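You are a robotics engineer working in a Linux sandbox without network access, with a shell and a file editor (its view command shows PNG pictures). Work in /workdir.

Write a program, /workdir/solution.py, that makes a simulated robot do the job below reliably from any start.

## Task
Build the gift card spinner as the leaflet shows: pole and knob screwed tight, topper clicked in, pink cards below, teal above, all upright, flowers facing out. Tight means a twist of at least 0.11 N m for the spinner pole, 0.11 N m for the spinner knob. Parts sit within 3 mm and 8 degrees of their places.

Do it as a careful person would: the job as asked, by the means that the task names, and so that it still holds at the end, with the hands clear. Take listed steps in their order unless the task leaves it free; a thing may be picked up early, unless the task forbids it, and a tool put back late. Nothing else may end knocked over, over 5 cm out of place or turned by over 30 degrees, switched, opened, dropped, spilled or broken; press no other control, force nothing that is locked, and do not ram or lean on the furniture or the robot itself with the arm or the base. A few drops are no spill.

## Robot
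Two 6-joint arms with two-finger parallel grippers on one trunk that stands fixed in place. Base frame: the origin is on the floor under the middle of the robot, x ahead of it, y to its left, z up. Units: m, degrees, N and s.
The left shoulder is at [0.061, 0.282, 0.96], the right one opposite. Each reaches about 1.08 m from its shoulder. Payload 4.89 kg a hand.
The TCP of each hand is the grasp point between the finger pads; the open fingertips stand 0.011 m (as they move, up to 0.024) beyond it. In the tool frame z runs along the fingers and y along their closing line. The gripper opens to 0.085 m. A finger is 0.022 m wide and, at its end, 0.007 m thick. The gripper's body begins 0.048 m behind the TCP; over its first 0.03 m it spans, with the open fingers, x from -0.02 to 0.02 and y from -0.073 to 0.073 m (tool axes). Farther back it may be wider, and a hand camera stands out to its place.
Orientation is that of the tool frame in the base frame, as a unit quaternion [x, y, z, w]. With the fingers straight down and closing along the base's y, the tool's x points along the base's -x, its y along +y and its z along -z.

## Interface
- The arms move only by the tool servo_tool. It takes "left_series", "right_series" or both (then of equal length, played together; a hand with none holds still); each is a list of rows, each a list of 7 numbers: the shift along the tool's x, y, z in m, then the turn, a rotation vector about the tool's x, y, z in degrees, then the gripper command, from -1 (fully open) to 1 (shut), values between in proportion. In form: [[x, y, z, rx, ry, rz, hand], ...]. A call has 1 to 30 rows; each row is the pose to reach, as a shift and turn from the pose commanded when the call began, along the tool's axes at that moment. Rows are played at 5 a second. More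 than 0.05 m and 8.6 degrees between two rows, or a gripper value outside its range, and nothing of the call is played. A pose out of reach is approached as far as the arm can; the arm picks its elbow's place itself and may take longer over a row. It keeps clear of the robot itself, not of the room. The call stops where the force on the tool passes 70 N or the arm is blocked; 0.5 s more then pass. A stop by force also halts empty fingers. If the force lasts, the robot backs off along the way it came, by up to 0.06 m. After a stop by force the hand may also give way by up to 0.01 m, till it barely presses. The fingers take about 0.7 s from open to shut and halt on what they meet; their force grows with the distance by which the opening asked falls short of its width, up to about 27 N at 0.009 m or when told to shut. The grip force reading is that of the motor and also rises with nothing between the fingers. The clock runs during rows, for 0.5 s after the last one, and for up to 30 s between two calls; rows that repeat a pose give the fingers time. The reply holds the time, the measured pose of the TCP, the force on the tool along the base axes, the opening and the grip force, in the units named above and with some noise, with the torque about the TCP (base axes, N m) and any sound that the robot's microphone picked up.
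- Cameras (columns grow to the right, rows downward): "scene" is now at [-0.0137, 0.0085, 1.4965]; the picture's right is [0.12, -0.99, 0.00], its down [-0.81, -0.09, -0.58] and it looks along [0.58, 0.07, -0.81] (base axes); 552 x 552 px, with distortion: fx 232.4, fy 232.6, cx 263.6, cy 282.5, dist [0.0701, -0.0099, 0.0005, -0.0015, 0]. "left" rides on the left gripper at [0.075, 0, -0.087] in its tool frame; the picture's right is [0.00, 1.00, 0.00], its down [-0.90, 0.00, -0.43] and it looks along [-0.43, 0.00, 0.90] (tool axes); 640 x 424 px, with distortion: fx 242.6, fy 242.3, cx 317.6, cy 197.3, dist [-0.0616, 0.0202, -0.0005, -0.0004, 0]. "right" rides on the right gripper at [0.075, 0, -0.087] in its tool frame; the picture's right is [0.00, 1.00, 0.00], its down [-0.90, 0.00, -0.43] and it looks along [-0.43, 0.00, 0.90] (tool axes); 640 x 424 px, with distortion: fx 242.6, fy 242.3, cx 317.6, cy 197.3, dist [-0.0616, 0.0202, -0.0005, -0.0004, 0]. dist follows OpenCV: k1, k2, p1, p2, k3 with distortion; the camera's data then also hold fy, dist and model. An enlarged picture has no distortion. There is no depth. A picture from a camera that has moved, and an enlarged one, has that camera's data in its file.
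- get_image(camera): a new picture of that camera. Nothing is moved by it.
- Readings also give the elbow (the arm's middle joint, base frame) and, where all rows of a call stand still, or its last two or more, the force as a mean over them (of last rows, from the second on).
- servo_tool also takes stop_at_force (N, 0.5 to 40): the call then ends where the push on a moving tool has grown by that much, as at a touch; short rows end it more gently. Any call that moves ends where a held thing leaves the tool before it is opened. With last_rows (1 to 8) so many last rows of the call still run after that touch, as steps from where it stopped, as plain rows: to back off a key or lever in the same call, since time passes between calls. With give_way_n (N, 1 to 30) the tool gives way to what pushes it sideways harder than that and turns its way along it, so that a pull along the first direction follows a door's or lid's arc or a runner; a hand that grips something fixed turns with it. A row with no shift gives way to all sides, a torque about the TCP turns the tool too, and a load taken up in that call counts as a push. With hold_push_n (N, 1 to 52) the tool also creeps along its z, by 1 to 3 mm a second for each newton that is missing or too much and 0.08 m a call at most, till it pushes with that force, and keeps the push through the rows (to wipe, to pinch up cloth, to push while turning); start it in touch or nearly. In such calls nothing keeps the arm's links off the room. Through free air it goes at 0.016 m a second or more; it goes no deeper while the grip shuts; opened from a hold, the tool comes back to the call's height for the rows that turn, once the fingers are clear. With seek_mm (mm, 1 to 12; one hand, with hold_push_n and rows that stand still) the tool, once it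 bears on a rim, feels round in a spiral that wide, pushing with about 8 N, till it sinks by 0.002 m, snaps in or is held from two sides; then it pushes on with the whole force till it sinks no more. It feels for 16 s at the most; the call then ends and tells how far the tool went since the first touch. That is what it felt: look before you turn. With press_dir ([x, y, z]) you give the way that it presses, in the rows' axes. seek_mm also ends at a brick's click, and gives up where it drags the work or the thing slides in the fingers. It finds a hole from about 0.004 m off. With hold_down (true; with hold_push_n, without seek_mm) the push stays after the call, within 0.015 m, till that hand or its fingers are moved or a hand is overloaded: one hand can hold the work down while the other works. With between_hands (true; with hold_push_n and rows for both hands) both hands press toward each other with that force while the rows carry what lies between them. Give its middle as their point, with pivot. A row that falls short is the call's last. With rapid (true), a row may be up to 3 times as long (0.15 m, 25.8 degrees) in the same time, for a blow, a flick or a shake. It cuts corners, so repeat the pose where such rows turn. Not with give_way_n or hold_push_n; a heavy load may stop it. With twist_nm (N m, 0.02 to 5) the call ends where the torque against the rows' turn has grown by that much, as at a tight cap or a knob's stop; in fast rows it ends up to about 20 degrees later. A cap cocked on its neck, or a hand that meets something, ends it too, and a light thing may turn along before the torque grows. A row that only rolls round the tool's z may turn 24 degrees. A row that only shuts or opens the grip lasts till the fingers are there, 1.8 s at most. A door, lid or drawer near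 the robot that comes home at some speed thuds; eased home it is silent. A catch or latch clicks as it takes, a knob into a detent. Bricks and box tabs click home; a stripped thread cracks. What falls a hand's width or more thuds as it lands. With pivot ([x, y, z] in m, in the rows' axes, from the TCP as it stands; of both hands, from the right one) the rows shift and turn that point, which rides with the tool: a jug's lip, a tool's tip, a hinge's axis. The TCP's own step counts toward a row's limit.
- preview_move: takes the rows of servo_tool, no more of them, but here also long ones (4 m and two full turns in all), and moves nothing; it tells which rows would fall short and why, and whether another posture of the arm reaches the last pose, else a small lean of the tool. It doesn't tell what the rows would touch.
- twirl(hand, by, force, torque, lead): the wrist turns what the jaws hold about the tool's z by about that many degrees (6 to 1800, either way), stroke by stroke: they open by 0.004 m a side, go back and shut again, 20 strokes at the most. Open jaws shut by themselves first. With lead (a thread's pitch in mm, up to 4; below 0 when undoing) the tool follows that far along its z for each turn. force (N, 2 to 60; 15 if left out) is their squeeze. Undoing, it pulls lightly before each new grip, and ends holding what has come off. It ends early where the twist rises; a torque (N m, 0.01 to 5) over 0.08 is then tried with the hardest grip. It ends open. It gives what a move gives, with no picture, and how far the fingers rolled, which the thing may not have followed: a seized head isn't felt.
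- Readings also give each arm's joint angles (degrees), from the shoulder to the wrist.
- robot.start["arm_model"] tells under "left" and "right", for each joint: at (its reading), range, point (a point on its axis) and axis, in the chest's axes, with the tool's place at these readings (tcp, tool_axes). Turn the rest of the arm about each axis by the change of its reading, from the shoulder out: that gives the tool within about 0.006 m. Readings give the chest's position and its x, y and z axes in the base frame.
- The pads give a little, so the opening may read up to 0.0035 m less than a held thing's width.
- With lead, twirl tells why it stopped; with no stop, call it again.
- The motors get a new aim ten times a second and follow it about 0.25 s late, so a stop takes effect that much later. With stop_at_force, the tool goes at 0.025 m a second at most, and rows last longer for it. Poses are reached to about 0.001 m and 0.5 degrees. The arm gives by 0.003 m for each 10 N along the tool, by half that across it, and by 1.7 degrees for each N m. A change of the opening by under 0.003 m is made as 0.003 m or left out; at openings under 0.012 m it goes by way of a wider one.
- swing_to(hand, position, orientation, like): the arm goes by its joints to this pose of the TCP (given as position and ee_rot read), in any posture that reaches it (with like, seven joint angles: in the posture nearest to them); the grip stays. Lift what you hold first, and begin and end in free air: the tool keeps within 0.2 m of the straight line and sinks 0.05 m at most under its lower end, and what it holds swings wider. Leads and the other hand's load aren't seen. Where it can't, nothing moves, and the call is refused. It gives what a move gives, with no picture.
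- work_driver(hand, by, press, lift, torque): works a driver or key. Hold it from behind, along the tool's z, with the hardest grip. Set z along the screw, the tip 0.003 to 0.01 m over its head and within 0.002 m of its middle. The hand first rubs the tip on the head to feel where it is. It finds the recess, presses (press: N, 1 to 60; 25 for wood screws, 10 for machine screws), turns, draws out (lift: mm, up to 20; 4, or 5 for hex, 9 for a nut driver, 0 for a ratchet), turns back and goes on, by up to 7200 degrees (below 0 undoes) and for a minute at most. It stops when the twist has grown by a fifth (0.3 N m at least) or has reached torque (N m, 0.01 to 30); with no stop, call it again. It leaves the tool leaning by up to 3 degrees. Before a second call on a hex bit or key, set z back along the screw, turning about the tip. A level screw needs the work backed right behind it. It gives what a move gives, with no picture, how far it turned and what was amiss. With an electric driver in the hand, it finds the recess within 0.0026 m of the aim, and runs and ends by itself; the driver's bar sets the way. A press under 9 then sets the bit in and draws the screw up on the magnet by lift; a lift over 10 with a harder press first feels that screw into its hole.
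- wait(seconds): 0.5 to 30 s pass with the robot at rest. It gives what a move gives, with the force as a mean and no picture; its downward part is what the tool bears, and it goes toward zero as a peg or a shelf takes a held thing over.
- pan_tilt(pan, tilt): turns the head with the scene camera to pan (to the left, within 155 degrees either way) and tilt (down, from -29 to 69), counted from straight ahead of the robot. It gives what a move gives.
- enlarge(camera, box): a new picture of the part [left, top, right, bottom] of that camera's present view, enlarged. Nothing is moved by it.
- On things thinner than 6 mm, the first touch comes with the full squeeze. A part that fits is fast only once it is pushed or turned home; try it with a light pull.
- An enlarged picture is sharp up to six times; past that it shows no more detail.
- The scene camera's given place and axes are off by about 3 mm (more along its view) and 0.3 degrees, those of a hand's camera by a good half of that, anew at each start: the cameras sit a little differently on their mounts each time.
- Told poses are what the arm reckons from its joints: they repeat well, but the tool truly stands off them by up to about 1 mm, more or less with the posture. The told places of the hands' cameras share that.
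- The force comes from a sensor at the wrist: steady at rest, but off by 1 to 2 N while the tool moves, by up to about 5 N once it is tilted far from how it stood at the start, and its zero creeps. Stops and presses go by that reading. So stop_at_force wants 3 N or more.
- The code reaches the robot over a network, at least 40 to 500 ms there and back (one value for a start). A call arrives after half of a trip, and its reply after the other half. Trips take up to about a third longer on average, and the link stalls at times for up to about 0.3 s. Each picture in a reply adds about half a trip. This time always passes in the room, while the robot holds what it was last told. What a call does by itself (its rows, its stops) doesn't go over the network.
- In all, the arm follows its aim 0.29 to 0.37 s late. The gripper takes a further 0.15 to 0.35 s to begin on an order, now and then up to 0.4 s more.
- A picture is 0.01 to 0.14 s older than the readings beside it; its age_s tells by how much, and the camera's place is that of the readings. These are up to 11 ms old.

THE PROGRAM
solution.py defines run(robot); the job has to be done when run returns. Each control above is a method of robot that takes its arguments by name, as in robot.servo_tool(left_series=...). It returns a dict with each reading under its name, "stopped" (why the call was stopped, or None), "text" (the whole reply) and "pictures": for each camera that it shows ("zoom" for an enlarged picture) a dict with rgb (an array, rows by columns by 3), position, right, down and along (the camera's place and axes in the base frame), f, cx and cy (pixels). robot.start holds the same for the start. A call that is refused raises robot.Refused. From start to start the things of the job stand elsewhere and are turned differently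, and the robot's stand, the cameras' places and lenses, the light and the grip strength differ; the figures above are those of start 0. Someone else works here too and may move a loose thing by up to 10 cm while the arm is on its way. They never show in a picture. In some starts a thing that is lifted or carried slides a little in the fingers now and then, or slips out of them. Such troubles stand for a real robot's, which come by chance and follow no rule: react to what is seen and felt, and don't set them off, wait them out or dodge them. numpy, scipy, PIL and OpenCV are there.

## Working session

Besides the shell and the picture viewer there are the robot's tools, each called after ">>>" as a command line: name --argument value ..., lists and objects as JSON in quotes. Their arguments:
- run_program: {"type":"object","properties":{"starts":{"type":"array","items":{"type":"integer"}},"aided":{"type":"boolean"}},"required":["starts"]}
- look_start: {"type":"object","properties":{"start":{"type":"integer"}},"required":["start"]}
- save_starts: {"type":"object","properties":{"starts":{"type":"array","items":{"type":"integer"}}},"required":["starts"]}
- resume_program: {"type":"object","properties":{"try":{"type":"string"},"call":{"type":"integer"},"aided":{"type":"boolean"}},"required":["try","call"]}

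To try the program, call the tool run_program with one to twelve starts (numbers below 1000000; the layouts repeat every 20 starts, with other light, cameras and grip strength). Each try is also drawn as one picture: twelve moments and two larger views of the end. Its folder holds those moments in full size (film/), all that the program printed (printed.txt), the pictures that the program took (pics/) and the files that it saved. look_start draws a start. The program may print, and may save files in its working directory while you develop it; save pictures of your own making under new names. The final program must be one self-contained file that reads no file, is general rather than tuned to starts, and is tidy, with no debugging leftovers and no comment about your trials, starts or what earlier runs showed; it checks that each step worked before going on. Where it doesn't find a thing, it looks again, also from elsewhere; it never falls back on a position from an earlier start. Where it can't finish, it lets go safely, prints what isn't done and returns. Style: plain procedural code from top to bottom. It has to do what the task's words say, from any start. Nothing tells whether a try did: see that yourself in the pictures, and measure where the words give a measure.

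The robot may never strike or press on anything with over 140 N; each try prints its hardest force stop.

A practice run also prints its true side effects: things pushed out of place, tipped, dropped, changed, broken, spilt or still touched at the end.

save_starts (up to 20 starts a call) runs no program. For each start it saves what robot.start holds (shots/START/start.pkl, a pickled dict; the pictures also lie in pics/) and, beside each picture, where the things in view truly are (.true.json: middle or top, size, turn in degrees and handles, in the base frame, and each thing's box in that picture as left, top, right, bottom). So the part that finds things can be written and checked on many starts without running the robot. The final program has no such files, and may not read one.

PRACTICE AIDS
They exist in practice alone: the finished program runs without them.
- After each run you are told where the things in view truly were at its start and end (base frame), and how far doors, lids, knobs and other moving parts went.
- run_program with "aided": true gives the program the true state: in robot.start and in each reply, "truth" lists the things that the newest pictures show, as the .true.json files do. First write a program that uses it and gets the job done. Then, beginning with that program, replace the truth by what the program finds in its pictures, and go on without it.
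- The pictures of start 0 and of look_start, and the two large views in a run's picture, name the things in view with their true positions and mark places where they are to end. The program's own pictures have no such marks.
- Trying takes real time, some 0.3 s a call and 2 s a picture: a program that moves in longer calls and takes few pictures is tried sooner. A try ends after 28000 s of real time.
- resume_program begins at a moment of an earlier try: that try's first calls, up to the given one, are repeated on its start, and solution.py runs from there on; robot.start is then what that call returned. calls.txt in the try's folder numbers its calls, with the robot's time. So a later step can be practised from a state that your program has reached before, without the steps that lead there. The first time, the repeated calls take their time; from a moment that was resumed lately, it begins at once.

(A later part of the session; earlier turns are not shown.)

```bash
cd /workdir && cat src/i_handle.py
```

```text
# ---------------------------------------------------------------- handling

def find_closely(hand, thing, reach, swing):
    """Measures a loose thing anew in a close picture. Tells whether it lies the way round that it seemed to."""
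    view, kind, seeming = look_at(hand, thing), thing["kind"], thing["pose"]
    mark = measure([thing], [view], level_freedoms(kind, seeming, reach, swing), 0.6 * SEEN)
    pose = right_way_round(thing, view)
    same_way = pose is thing["pose"]
    if not same_way:
        thing.update(pose=pose, swaps=thing.get("swaps", 0) + 1)
        mark = measure([thing], [view], level_freedoms(kind, pose, reach, swing))
    if mark < SEEN or thing.get("swaps", 0) > 4:
        thing["pose"] = seeming
        refute(thing)
        raise Trouble(f"the {kind} is not where it was")
    return same_way


def squared(kind, held):
    """The thing's pose in the tool frame once the closing jaws have turned it straight and centred it."""
    across, period = heading(held[1, :3]), MODELS[kind]["period"]
    across -= wrap(across - 90, period) if period else 0
    held = moved(held, np.zeros(3), np.r_[0, 0, 0, np.cross(held[:3, :3] @ turn(Z, across) @ X, Y)])
    return frame(held[:3, 3] * [1, 0, 1], held[:3, :3])


def pick_up(way):
    """Tells whether it took the thing; it does not if the thing turns out to lie the other way round."""
    thing, hand, grip = way["thing"], way["hand"], way["grip"]
    kind, width = thing["kind"], way["width"]
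    rise = rise_over(kind, thing["pose"], thing["pose"] @ grip)
    set_opening(hand, width + SLACK)
    travel(hand, raised(thing["pose"] @ grip, rise))
    if not find_closely(hand, thing, 0.012, 15):
        return False
    glide(hand, raised(thing["pose"] @ grip, rise))
    touch = creep(hand, thing["pose"] @ grip)
    if measure([thing], [look_at(hand, thing)], level_freedoms(kind, thing["pose"], 0.005, 6)) < SEEN:
        refute(thing)
        raise Trouble(f"the {kind} is not seen between the fingers")
    if in_holder(thing):
        note_slot(thing)
    miss = inverse(thing["pose"] @ grip) @ tool_of(hand)
    if np.linalg.norm(miss[:3, 3]) > 0.005:
        raise Trouble(f"the fingers do not get round the {kind}: {touch}")
    if np.linalg.norm(miss[:3, 3]) > 0.0007:
        creep(hand, thing["pose"] @ grip)
    set_opening(hand, max(width - 0.012, 0))
    if not -0.005 < width_of(hand) - width < 0.003:
        raise Trouble(f"the jaws read {width_of(hand):.3f} m on the {kind}")
    thing.update(state="held", hand=hand, width=width, held=squared(kind, inverse(tool_of(hand)) @ thing["pose"]))
    draw_out(hand)
    return True


def draw_out(hand):
    """Raises the hand straight up till it and its load are clear of what is round them."""
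    for rise in np.arange(0.02, 0.1, 0.01):
        tool = raised(tool_of(hand), rise)
        if clearance(hand, tool, width_of(hand), obstacles(), load_of(hand)) > 0.006 or not reaches(hand, tool, 0.003):
            break
    glide(hand, tool, 0.008)


def check_hold(thing):
    """Measures how the thing sits in the fingers. It counts as having slid, or slid and tipped, only if that explains
    the picture better. Tells whether it was seen."""
    view = look_at(thing["hand"], thing)
    start, least = view["tool"] @ thing["held"], SEEN
    across, closing, along = view["tool"][:3, :3].T
    spin = [twist(start[:3, 2], 7)] if MODELS[thing["kind"]]["period"] else []
    settle = [shift(across, 0.0005), shift(closing, 0.0007), twist(across, 0.7)] + spin
    slide = [shift(across, 0.008), shift(along, 0.008)] + spin
    for steps in ([settle], [slide, settle], [slide + [twist(closing, 12)], settle]):
        thing["pose"] = start
        mark = [measure([thing], [view], freedoms, 0) for freedoms in steps][-1]
        if mark > least:
            least, thing["held"] = 1.15 * mark, inverse(view["tool"]) @ thing["pose"]
    thing["pose"] = view["tool"] @ thing["held"]
    return least > SEEN


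def height_freedom(view):
    """In a flat view a thing's height is left free, or a slight error in it would pass for a large one in range."""
    return [shift(Z, 0.0025)] if view["pose"][2, 2] > -0.5 else []


def sight_spinner(view):
    """Measures where the spinner's axis is, and how its topmost carousel is turned."""
    built, height = spinner_parts(), height_freedom(view)
    carousels = [thing for thing in built if thing["kind"] == "carousel"]
    measure(built, [view], [shift(X, 0.008), shift(Y, 0.008)] + height)
    if carousels:
        measure(tier_of(carousels[-1]), [view], [twist(Z, 30)])
    mark = measure(built, [view], [shift(X, 0.002), shift(Y, 0.002)] + height)
    for thing in built[::-1]:
        thing["pose"] = raised(thing["pose"], TABLE - built[0]["pose"][2, 3])
    if mark < SEEN:
        STATE["in doubt"] = True
        raise Trouble("the spinner is not where it was")


def goal_of(way):
    """The tool's pose that puts the thing, as it sits in the fingers now, at its goal."""
    return (way["host"]["pose"] if way["host"] else np.eye(4)) @ way["seat"] @ inverse(way["thing"]["held"])


def bring_over(way):
    """Carries the thing over its goal and lines it up by what the camera shows."""
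    thing, hand = way["thing"], way["hand"]
    travel(hand, raised(goal_of(way), way["rise"]))
    for _ in range(3):
        if not check_hold(thing) and not thing.get("askew"):
            thing["askew"] = True
            raise Trouble(f"the {thing['kind']} is not seen straight in the fingers")
        if way["host"]:
            sight_spinner(look_at(hand, *spinner_parts()))
        step = inverse(tool_of(hand)) @ raised(goal_of(way), way["rise"])
        glide(hand, raised(goal_of(way), way["rise"]), 0.01)
        if np.linalg.norm(step[:3, 3]) < 0.004:
            break


def slide_in(way):
    """Lowers the part onto its seat. Where it bears on a rim it is first pushed harder, then feels for the opening."""
    thing, hand, felt = way["thing"], way["hand"], False
    goal = raised(goal_of(way), FITTINGS[thing["kind"]][1])
    for spiral in (0, 1.5, 1.5, 3, 3, 0):
        height = tool_of(hand)[2, 3]
        creep(hand, frame([*tool_of(hand)[:2, 3], goal[2, 3] - 0.003], goal[:3, :3]), 8 if spiral else 4)
        if tool_of(hand)[2, 3] < goal[2, 3] + 0.003 or apart(tool_of(hand)[:3, 3], goal[:3, 3]) > 0.006:
            break
        if spiral and tool_of(hand)[2, 3] > height - 0.0015:
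            play(hand, [tool_of(hand)] * 3, hold_push_n=8, seek_mm=spiral, press_dir=(-tool_of(hand)[2, :3]).tolist())
            felt = True
    if felt and check_hold(thing):
        goal = raised(goal_of(way), FITTINGS[thing["kind"]][1])
    if tool_of(hand)[2, 3] > goal[2, 3] + 0.003 or apart(tool_of(hand)[:3, 3], goal[:3, 3]) > 0.006:
        raise Trouble(f"the {thing['kind']} does not go in")


def open_and_rise(hand, thing):
    set_opening(hand, width_of(hand) + SLACK)
    rise = rise_over(thing["kind"], thing["pose"], tool_of(hand))
    glide(hand, within_reach(hand, raised(tool_of(hand), rise), 0), 0.012)


def let_go(thing):
    thing.update(state="loose", pose=tool_of(thing["hand"]) @ thing["held"])
    open_and_rise(thing["hand"], thing)


def set_down(way):
    """Lowers the thing till the table bears it, and lets go. One that sat askew in the fingers is looked for anew."""
    thing, hand, kind = way["thing"], way["hand"], way["thing"]["kind"]
    askew, goal = thing.pop("askew", False), goal_of(way)
    if in_holder({"kind": kind, "pose": way["seat"]}):
        slide_in(way)
    creep(hand, frame([*tool_of(hand)[:2, 3], goal[2, 3] - 0.004], goal[:3, :3]), 14 if kind == "foot" else 4)
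    if not askew and tool_of(hand)[2, 3] > goal[2, 3] + 0.008 and fingertips(kind, tool_of(hand)) > TABLE + 0.003:
        STATE["in doubt"] = True
        raise Trouble(f"the {kind} meets something over the table")
    let_go(thing)
    thing["pose"] = way["seat"]
    if askew:
        forget(thing)


def twirl(hand, **arguments):
    stopped = call("twirl", hand=hand, force=20, **arguments)["stopped"]
    STATE[hand]["opening"] = width_of(hand)
    return stopped


def reach_round(hand, thing):
    """Lowers the open fingers, straight from above, round a part that stands on the spinner's axis."""
    tool = grip_pose(thing["kind"], thing["pose"], tool_angles(tool_of(hand))[0] - heading(thing["pose"][:3, 0]), 0)
    set_opening(hand, GRIPS[thing["kind"]][1] + SLACK)
    glide(hand, frame([*tool[:2, 3], tool_of(hand)[2, 3]], tool[:3, :3]))
    creep(hand, tool)
    if tool_of(hand)[2, 3] > tool[2, 3] + 0.004:
        raise Trouble(f"the fingers do not get round the {thing['kind']}")


def screw_tight(hand, thing):
    """Turns the part till it is tight, and tells whether it is. At a second go it is first backed off its thread."""
    reach_round(hand, thing)
    if thing.get("turned"):
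        twirl(hand, by=-720, lead=-1.25)
    thing["turned"], stopped = True, None
    for _ in range(5):
        stopped = stopped or twirl(hand, by=1800, torque=0.2, lead=1.25)
    open_and_rise(hand, thing)
    return "torque" in (stopped or "")


def resists_pull(hand, thing):
    reach_round(hand, thing)
    set_opening(hand, GRIPS[thing["kind"]][1] - 0.012)
    tool = tool_of(hand)
    stopped = creep(hand, raised(tool, 0.006), 4)
    glide(hand, tool)
    open_and_rise(hand, thing)
    return bool(stopped)


def press_home(hand, topper):
    """Presses on the sign's top edge with the shut fingertips. Tells whether it clicked in, or else resists a pull."""
    top, yaw = apply(topper["pose"], 0.055 * Z), heading(topper["pose"][:3, 0])
    tool = min((tool_pose(top + finger_tip(0) * Z, yaw + half) for half in (0, 180)),
               key=lambda tool: abs(arm_shape(hand, tool)[2]))
    travel(hand, raised(tool, 0.02))
    set_opening(hand, 0)
    creep(hand, raised(tool, -0.008))
    play(hand, [tool_of(hand)] * 15, hold_push_n=35)
    clicked = any(sound in STATE["reading"]["text"] for sound in ("snap", "click"))
    glide(hand, raised(tool, 0.015), 0.012)
    set_opening(hand, WIDE)
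    return clicked or resists_pull(hand, topper)


def height_off_seat(way):
    """Looks at the spinner and tells how far the part stands over its seat."""
    thing, hand, kind = way["thing"], way["hand"], way["thing"]["kind"]
    sight_spinner(look_at(hand, thing, *spinner_parts()))
    seat = way["host"]["pose"] @ way["seat"]
    thing["pose"] = seat if kind in CARDS else frame(seat[:3, 3], turn(Z, heading(thing["pose"][:3, 0])))
    view = look_at(hand, thing)
    if kind in CARDS:
        measure([thing], [view], [shift(seat[:3, 0], 0.002), shift(seat[:3, 1], 0.002), twist(seat[:3, 1], 5)])
    elif MODELS[kind]["period"]:
        measure([thing], [view], [shift(X, 0.001), shift(Y, 0.001), twist(Z, 20)] + height_freedom(view))
    seated = measure([thing], [view], [shift(Z, 0.001)])
    proud = measure([thing], [view], [shift(Z, 0.015)], max(1.1 * seated, SEEN))
    if max(seated, proud) < SEEN:
        refute(thing)
        raise Trouble(f"the {kind} is not seen on the spinner")
    return thing["pose"][2, 3] - seat[2, 3]


def make_fast(way):
    """Screws or presses home a part that stands at its place, if it needs that, and checks that it is seated."""
    thing, kind = way["thing"], way["thing"]["kind"]
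    height, fast = height_off_seat(way), not FITTINGS[kind][1]
    if not fast and height < FITTINGS[kind][1] + 0.004:
        fast = (press_home if kind == "topper" else screw_tight)(way["hand"], thing)
        height = height_off_seat(way)
    if height > 0.0025 or not fast:
        raise Trouble(f"the {kind} is not home: it stands {1000 * height:.0f} mm over its seat")
    seat = way["host"]["pose"] @ way["seat"]
    pose = seat if kind in CARDS else frame(seat[:3, 3], thing["pose"][:3, :3])
    thing.update(state="built", host=way["host"], pose=pose)


def carry(way):
    """Takes the thing to its goal."""
    if way["thing"]["state"] == "held" or pick_up(way):
        bring_over(way)
        if way["host"]:
            slide_in(way)
            let_go(way["thing"])
            make_fast(way)
        else:
            set_down(way)


def drag_clear(thing):
    """Presses on the thing with the shut fingertips and draws it a step toward the open. It is then looked for anew."""
    way = way_to_drag(thing)
    if way["cost"] == np.inf:
        refute(thing)
        raise Trouble(f"no hand gets at the {thing['kind']}")
    hand, tool = way["hand"], way["tool"]
    set_opening(hand, 0)
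    travel(hand, raised(tool, 0.03))
    find_closely(hand, thing, 0.008, 12)
    forget(thing)
    if creep(hand, raised(tool, -0.012), 4):
        start = tool_of(hand)
        play(hand, between(hand, start, frame(way["step"]) @ start, 0.005), hold_push_n=5,
             press_dir=(-start[2, :3]).tolist())
    glide(hand, raised(tool_of(hand), 0.04), 0.012)


def move_aside(thing, onward=(), reserved=()):
    """Sets the thing down on a handier spot, or drags it if no grip can be had on it."""
    way = way_to_table(thing, onward, reserved)
    if way["cost"] < np.inf:
        carry(way)
    elif thing["state"] == "loose":
        drag_clear(thing)
    else:
        raise Trouble(f"there is no place to set the {thing['kind']} down")
```

```bash
cd /workdir && cat src/a_head.py src/d_track.py src/g_survey.py src/j_job.py
```

```text
"""Builds the gift card spinner: ring, carousel, pole, pink cards, carousel, knob, teal cards, topper.

Every part is a small 3-D model whose edges are fitted to the hand cameras' pictures, on the table,
in the fingers and on the spinner. Moves are checked against the arms' reach and against all things
seen. Lengths are in m, angles in degrees, poses are 4 x 4 matrices in the base frame.
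"""
import functools
import itertools

import cv2
import numpy as np
from scipy import ndimage
from scipy.spatial import ConvexHull, cKDTree
from scipy.spatial.transform import Rotation
from scipy.special import expit

TABLE = 0.74
HANDS = {"left": 1, "right": -1}
X, Y, Z = np.eye(3)
WIDE = 0.085

# What the program knows: the robot, its last reading, the things and obstacles seen, and each hand's state.
STATE = {}


class Trouble(Exception):
    """A step did not work; the text says what was seen or felt."""


# ---------------------------------------------------------------- poses

def turn(axis, angle):
    return cv2.Rodrigues(np.radians(angle) * np.asarray(axis, float))[0]


def frame(position=(0, 0, 0), axes=np.eye(3)):
    pose = np.eye(4)
    pose[:3, :3], pose[:3, 3] = axes, position
    return pose


def apply(pose, points):
    return np.asarray(points) @ pose[:3, :3].T + pose[:3, 3]


def inverse(pose):
    return np.linalg.inv(pose)


def wrap(angle, period=360):
    return (angle + period / 2) % period - period / 2


def heading(direction):
    return np.degrees(np.arctan2(direction[1], direction[0]))


def apart(a, b):
    return np.hypot(a[0] - b[0], a[1] - b[1])


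def tool_pose(position, yaw=0, pitch=0):
    """The jaws close level; with pitch above 0 the fingers lean away from the camera's side."""
    return frame(position, turn(Z, yaw) @ turn(Y, 180 - pitch))


def tool_angles(pose):
    yaw = wrap(heading(pose[:3, 1]) - 90)
    return yaw, np.degrees(np.arctan2(pose[:3, 2] @ turn(Z, yaw) @ X, -pose[2, 2]))


# ---------------------------------------------------------------- keeping track of things

# The marks above which a thing counts as found in a survey, as seen in a close picture, and as plain to see.
FOUND, SEEN, PLAIN = 0.22, 0.3, 0.48


def among(thing, things):
    return any(thing is other for other in things)


def things_that_are(state, *kinds):
    """The things that are "loose", "held" or "built" in, of these kinds or of any."""
    return [thing for thing in STATE["things"] if thing["state"] == state and thing["kind"] in (kinds or COUNTS)]


def spinner_parts():
    """What is built, from the foot up."""
    return sorted(things_that_are("built"), key=lambda thing: thing["pose"][2, 3])


def tier_of(carousel):
    return [carousel] + [card for card in things_that_are("built", *CARDS) if card["host"] is carousel]


def in_holder(thing):
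    return thing["kind"] in CARDS and np.allclose(thing["pose"][2, 2:], [1, TABLE + STANCES["pink"][0][1]], atol=1e-4)


def note_slot(card):
    """Notes that a holder has a slot where the card stands."""
    STATE["slots"] = [slot for slot in STATE["slots"] if apart(slot[:3, 3], card["pose"][:3, 3]) > 0.035]
    STATE["slots"].append(card["pose"])


def measure(things, views, freedoms, least=SEEN):
    """Fits the things, as one body, to the pictures. Gives the mark, and moves them if it is over the least."""
    pose = things[0]["pose"]
    shape = joined([MODELS[thing["kind"]] for thing in things], [inverse(pose) @ thing["pose"] for thing in things])
    others = occluders([thing for thing in STATE["things"] if not among(thing, things)], STATE["slots"], pose[:3, 3])
    found, mark = fit(shape, pose, views, freedoms, others, rounds=4, rivals=2 * len(freedoms) - 1)
    if mark > least:
        for thing in things:
            thing["pose"] = found @ inverse(pose) @ thing["pose"]
    return mark


def seam_strengths(pose, view):
    """How plainly the knob shows its seam where it is to be, 20 mm from the threaded end, and 20 mm from the other."""
    facing = heading(apply(inverse(pose), view["pose"][:3, 3]))
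    heights = np.linspace(0.012, 0.024, 81)
    points = [[turn(Z, facing + angle) @ [0.0138, 0, height] for height in heights] for angle in range(-50, 51, 2)]
    light = lookup(view["image"], project(view, apply(pose, points))).mean(2)
    line = np.abs(ndimage.uniform_filter1d(light - ndimage.median_filter(light, (1, 13)), 7, axis=0)).mean(0)
    return [line[np.abs(heights - height) < 0.0013].max() for height in (0.02, 0.016)]


def card_way_round(card, view):
    """The card's pose, with its faces or its ends swapped if need be. It is "checked" once its flower has been seen,
    for its plain back doesn't tell which end is up."""
    pose = card["pose"]
    before = apply(inverse(pose), view["pose"][:3, 3])[0]
    if card.get("checked") or abs(before) < 0.03:
        return pose
    front, back = (pose, pose @ frame(axes=turn(Z, 180)))[::int(np.sign(before))]
    ends = [front, front @ other_end(card["kind"])]
    freedoms = [shift(pose[:3, 1], 0.002), shift(pose[:3, 2], 0.004)]
    marks = [fit(FLOWER, end, [view], freedoms, rounds=2)[1] for end in ends]
    card["checked"] = max(marks) > 0.4
    return ends[np.argmax(marks)] if card["checked"] else back


def right_way_round(thing, view):
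    """The thing's pose, turned round if a close picture shows that its ends or faces were mistaken."""
    kind, pose = thing["kind"], thing["pose"]
    if kind == "knob":
        here, there = seam_strengths(pose, view)
        return pose @ other_end(kind) if there > here else pose
    if kind in CARDS:
        return card_way_round(thing, view)
    if kind == "topper" and pose[2, 2] < 0.9:
        fits = [fit(MODELS[kind], start, [view], level_freedoms(kind, pose, 0.008, 8))
                for start in likenesses(kind, pose)]
        return fits[1][0] if fits[1][1] > fits[0][1] else pose
    return pose


# ---------------------------------------------------------------- getting to know the table

# Where the left hand stands to survey the table (x, y, yaw, pitch); the right hand stands opposite.
LOOKOUTS = [(0.6, 0.08, 0, 0), (0.58, 0.36, 0, 5), (0.78, 0.34, 0, 5), (0.8, 0.38, -130, 0), (0.75, 0.1, -50, 0)]


def view_from(hand, x, y, yaw=0, pitch=0):
    tool = within_reach(hand, tool_pose([x, y * HANDS[hand], 1.08], yaw * HANDS[hand], pitch))
    while clearance(hand, tool, WIDE, obstacles(), load_of(hand)) < ROOM and tool[0, 3] > 0.4:
        tool[0, 3] -= 0.01
    travel(hand, tool)
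    return look(hand)


def views_round(place):
    """Close pictures of a place from four sides."""
    hand, views = min(HANDS, key=lambda hand: apart(place, arm_base(hand)) + bool(load_of(hand))), []
    for yaw in heading(place - arm_base(hand)) + np.array([-125, -45, 45, 125]):
        tool = within_reach(hand, tool_pose(place, yaw, 12) @ frame(-0.13 * Z))
        while clearance(hand, tool, WIDE, obstacles(), load_of(hand)) < 1.2 * ROOM and tool[2, 3] < 1.1:
            tool = within_reach(hand, raised(tool, 0.01))
        travel(hand, tool)
        views.append(look(hand))
    return views


def survey(variant):
    """Pictures of the whole table, taken from other places for each variant."""
    views = []
    for hand in HANDS:
        if not load_of(hand):
            set_opening(hand, WIDE)
        views += [view_from(hand, x - 0.04 * variant, y + 0.07 * variant, yaw + 25 * variant, pitch)
                  for x, y, yaw, pitch in LOOKOUTS]
    return views


def calibrate(hand):
    """Finds how the hand's camera truly sits, from a picture of the open finger pads."""
    set_opening(hand, WIDE)
    for lookout in LOOKOUTS:
        view_from(hand, *lookout)
        view = {**look(hand, apply(tool_of(hand), PADS["points"])), "hand": ([], np.eye(4))}
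        freedoms = [shift(axis, 0.005) for axis in view["tool"][:3, :3].T]
        tool, mark = max((fit(PADS, view["tool"] @ frame(depth * Z), [view], freedoms, rounds=4)
                          for depth in (-0.004, 0, 0.004)), key=lambda result: result[1])
        if mark > 0.45:
            STATE[hand]["mount"] = inverse(tool) @ view["pose"]
            return
    raise Trouble(f"the {hand} camera does not show its fingers")


def missing():
    kinds = [thing["kind"] for thing in STATE["things"]]
    return {kind: count - kinds.count(kind) for kind, count in COUNTS.items() if kinds.count(kind) < count}


def forget(thing):
    STATE["things"] = [other for other in STATE["things"] if other is not thing]


def refute(thing):
    """Forgets a thing that is not as it seemed."""
    forget(thing)
    STATE["refuted"].append((thing["kind"], thing["pose"]))


def search_area():
    """The cells of the grid that an arm reaches and that no board covers."""
    cells = np.c_[GRID.reshape(-1, 2), np.full(GRID[..., 0].size, TABLE + 0.001)]
    area = np.min([np.linalg.norm(cells - arm_base(hand), axis=1) for hand in HANDS], axis=0) < 1.1
    for board in STATE["boards"]:
        area &= distances(*board, cells) > 0
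    return area.reshape(GRID.shape[:2])


def find_spinner(views):
    """Shifts and turns what is built to where it is seen now. A bare foot that has been moved counts as loose again."""
    built = spinner_parts()
    feet = best_matches(search("foot", views, [], search_area()), [], 1)
    if not feet:
        return False
    way = feet[0]["pose"][:3, 3] - built[0]["pose"][:3, 3]
    for thing in built:
        thing.update(pose=frame(way) @ thing["pose"],
                     state="loose" if len(built) == 1 and np.linalg.norm(way) > 0.02 else "built")
    for carousel in things_that_are("built", "carousel"):
        measure(tier_of(carousel), nearest_views(views, carousel["pose"][:3, 3]), [twist(Z, 45)])
    measure(built, nearest_views(views, built[-1]["pose"][:3, 3]), [shift(X, 0.004), shift(Y, 0.004)])
    return True


def find_in_place(kind, views):
    """The matches of the next part at its seats on the spinner, where it may have dropped in."""
    matches, yaws = [], range(0, 1 if kind in CARDS else MODELS[kind]["period"] or 1, 30)
    for host, seat in (goals[0] for goals in seats_for(kind)):
        seat = host["pose"] @ seat
        near, others = nearest_views(views, middle_of(kind, seat)), occluders(STATE["things"], [], seat[:3, 3])
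        freedoms = [shift(Z, 0.008)] + [twist(Z, 18)] * (len(yaws) > 1)
        pose, mark = max((fit(MODELS[kind], seat @ frame(axes=turn(Z, yaw)), near, freedoms, others, rivals=3)
                          for yaw in yaws), key=lambda result: result[1])
        matches.append(match_at(kind, pose, mark) | {"on seat": True})
    return matches


def find(kind, count, views):
    """So many more things of a kind. One that has been lost and isn't plain to see at rest on the table or in its
    place is looked for from close by, at any angle."""
    matches = find_in_place(kind, views) if next_part() == kind else []
    found = best_matches(matches + search(kind, views, STATE["things"], search_area()), STATE["things"], count)
    if STATE["table"] is None or kind in ("foot", "block") or len(found) == count and found[-1]["mark"] > PLAIN:
        return found
    close = views_round(stray_place(kind, views))
    views += close
    matches += search_strays(kind, close, stray_place(kind, views))
    return best_matches(matches + search(kind, views, STATE["things"], search_area()), STATE["things"], count)


def take_stock():
    """Surveys the table, from more places if need be, till each thing that is missing or in doubt has been found."""
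    views, new = [], []
    for _ in range(3):
        if not STATE["in doubt"] and set(missing()) <= {"block"}:
            break
        views += survey(next(STATE["variants"]))
        STATE["boards"] = find_boards(views)
        STATE["things"] = [thing for thing in STATE["things"] if not among(thing, new)]
        if things_that_are("built") and not find_spinner(views):
            continue
        for thing in things_that_are("loose"):
            near = nearest_views(views, middle_of(thing["kind"], thing["pose"]))
            if near and measure([thing], near, level_freedoms(thing["kind"], thing["pose"], 0.003, 3), 1) < FOUND:
                forget(thing)
        known = list(STATE["things"])
        for kind, count in missing().items():
            STATE["things"] += find(kind, count, views)
        new = [thing for thing in STATE["things"] if not among(thing, known)]
        STATE["in doubt"] = False
    for card in filter(in_holder, new):
        card["pose"] = card["pose"] @ frame(axes=turn(Z, 180 * (card["pose"][0, 0] > 0)))
        note_slot(card)
    if STATE["in doubt"] or set(missing()) - {"block"}:
        raise Trouble("not to be found: " + (", ".join(missing()) or "the spinner"))
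    if STATE["table"] is None:
        STATE["table"] = ConvexHull(footprints(obstacles()[len(STATE["boards"]):])).equations


def begin(robot):
    STATE.update(robot=robot, reading=robot.start, things=[], boards=[], slots=[], refuted=[], table=None,
                 variants=itertools.cycle((0, 1, -1)))
    STATE["in doubt"] = True
    for hand in HANDS:
        picture = robot.start["pictures"][hand]
        STATE[hand] = {"opening": WIDE, "table colour": None, "dead ends": [],
                       "lens": {"f": picture["f"], "centre": np.array([picture["cx"], picture["cy"]])},
                       "mount": inverse(tool_of(hand)) @ frame(picture["position"], camera_axes(picture))}


# ---------------------------------------------------------------- the job

ORDER = ["ring", "carousel", "pole"] + ["pink"] * 4 + ["carousel", "knob"] + ["teal"] * 4 + ["topper"]
SEATS = {"ring": 0.016, "carousel": 0.028, "pole": 0.063, "knob": 0.178}


def next_part():
    """The kind of part that goes onto the spinner next; None before the foot is set up and when all are on."""
    return [None, *ORDER, None][len(spinner_parts())]


def set_up_foot():
    """One step toward a foot that stands where both arms reach round it."""
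    foot = next(thing for thing in STATE["things"] if thing["kind"] == "foot")
    spot, in_way = place_for_foot(foot)
    goals = [(None, resting("foot", STANCES["foot"][0], spot, yaw)) for yaw in range(0, 360, 30)]
    held = things_that_are("held")
    if foot["state"] == "loose" and apart(spot, foot["pose"][:3, 3]) < 0.004 and not in_way and not held:
        foot["state"] = "built"
        return
    thing = (held + in_way + [foot])[0]
    way = best_way(foot, grips_for(foot), goals) if thing is foot else {"cost": np.inf}
    if way["cost"] < np.inf:
        carry(way)
    else:
        move_aside(thing, reserved=[(MODELS["foot"], goals[0][1])])


def seats_for(kind):
    """The goals for the next part of a kind, in one list for each place that is still empty."""
    foot, carousels = things_that_are("built", "foot")[0], things_that_are("built", "carousel")
    top = max(carousels, key=lambda thing: thing["pose"][2, 3], default=None)
    if kind in CARDS:
        return [[(top, raised(pocket, 0.004))] for pocket in POCKETS
                if all(apart(apply(top["pose"], pocket[:3, 3]), card["pose"][:3, 3]) > 0.02 for card in tier_of(top))]
    if kind == "topper" or kind == "carousel" and top:
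        height = 0.057 if kind == "topper" else 0.115
        return [[(top, frame(height * Z, turn(Z, yaw))) for yaw in range(0, 360, 90)]]
    return [[(foot, frame(SEATS[kind] * Z, turn(Z, yaw))) for yaw in range(0, 360, 30)]]


def stands_at(thing, goal):
    """Whether a loose part stands so near its seat that it only has to be made fast."""
    kind, off = thing["kind"], inverse(goal[0]["pose"] @ goal[1]) @ thing["pose"]
    return (thing["state"] == "loose" and np.hypot(*off[:2, 3]) < 0.008 and off[2, 2] > 0.98
            and off[2, 3] < (FITTINGS[kind][1] + 0.004 if FITTINGS[kind][1] else 0.0025)
            and (kind not in CARDS or off[0, 0] > 0))


def add_part(kind):
    """One step toward the next part: into its place if one grip does that, else onto a handier spot.
    A part that lies on the spinner or against it goes first, and so does the place that the fewest parts can reach."""
    loose, places = things_that_are("loose", kind), seats_for(kind)
    touching = [thing for thing in loose if any(overlap(kind, thing["pose"], part, -0.008) for part in spinner_parts())]
    things = things_that_are("held") or touching or loose
    there = [goal for goal in sum(places, []) if stands_at(things[0], goal)]
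    if there:
        way = best_way(things[0], grips_for(things[0]), there)
        if way["cost"] < np.inf:
            set_opening(way["hand"], GRIPS[kind][1] + SLACK)
            travel(way["hand"], raised(way["tool"], rise_over(kind, things[0]["pose"], way["tool"])))
            return make_fast(way)
    grips = [grips_for(thing) for thing in things]
    ways = [[best_way(thing, its, goals) for thing, its in zip(things, grips)] for goals in places]
    ways = [[way for way in row if way["cost"] < np.inf and not way["thing"].get("askew")] for row in ways]
    if any(ways):
        return carry(cheapest(min(filter(None, ways), key=lambda row: sum(way["cost"] < 12 for way in row))))
    return move_aside(max(zip(things, grips), key=lambda pair: len(pair[1]))[0], sum(places, []))


def back_off():
    """After a mishap: finds out what the hands still hold, and raises them."""
    for hand in HANDS:
        for thing in things_that_are("held"):
            if thing["hand"] == hand and abs(width_of(hand) - thing["width"]) > 0.006:
                forget(thing)
        if not load_of(hand) and STATE[hand]["opening"] < width_of(hand) + 0.002:
            set_opening(hand, width_of(hand) + SLACK)
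        if tool_of(hand)[2, 3] < 1.05:
            draw_out(hand)


def attempt(step, *arguments):
    """Takes a step. Tells whether it went as planned; if not, it says why."""
    try:
        step(*arguments)
    except (Trouble, STATE["robot"].Refused) as trouble:
        print("Setback:", trouble)
        return False
    return True


def next_step():
    take_stock()
    if spinner_parts():
        add_part(next_part())
    else:
        set_up_foot()


def build():
    """Takes one step after another, and gives up after two dozen in a row that add nothing to the spinner."""
    idle = 0
    while len(spinner_parts()) <= len(ORDER) and idle < 24:
        count = len(spinner_parts())
        if not attempt(next_step):
            attempt(back_off)
        idle = 0 if len(spinner_parts()) > count else idle + 1


def run(robot):
    begin(robot)
    if all(attempt(calibrate, hand) for hand in HANDS):
        build()
    for thing in things_that_are("held"):
        thing["askew"] = True
        attempt(move_aside, thing)
    for hand in HANDS:
        attempt(travel, hand, parking(hand))
    left = ORDER[max(len(spinner_parts()) - 1, 0):]
    print("Not done: " + ", ".join(left) if left else "The spinner is built.")
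```

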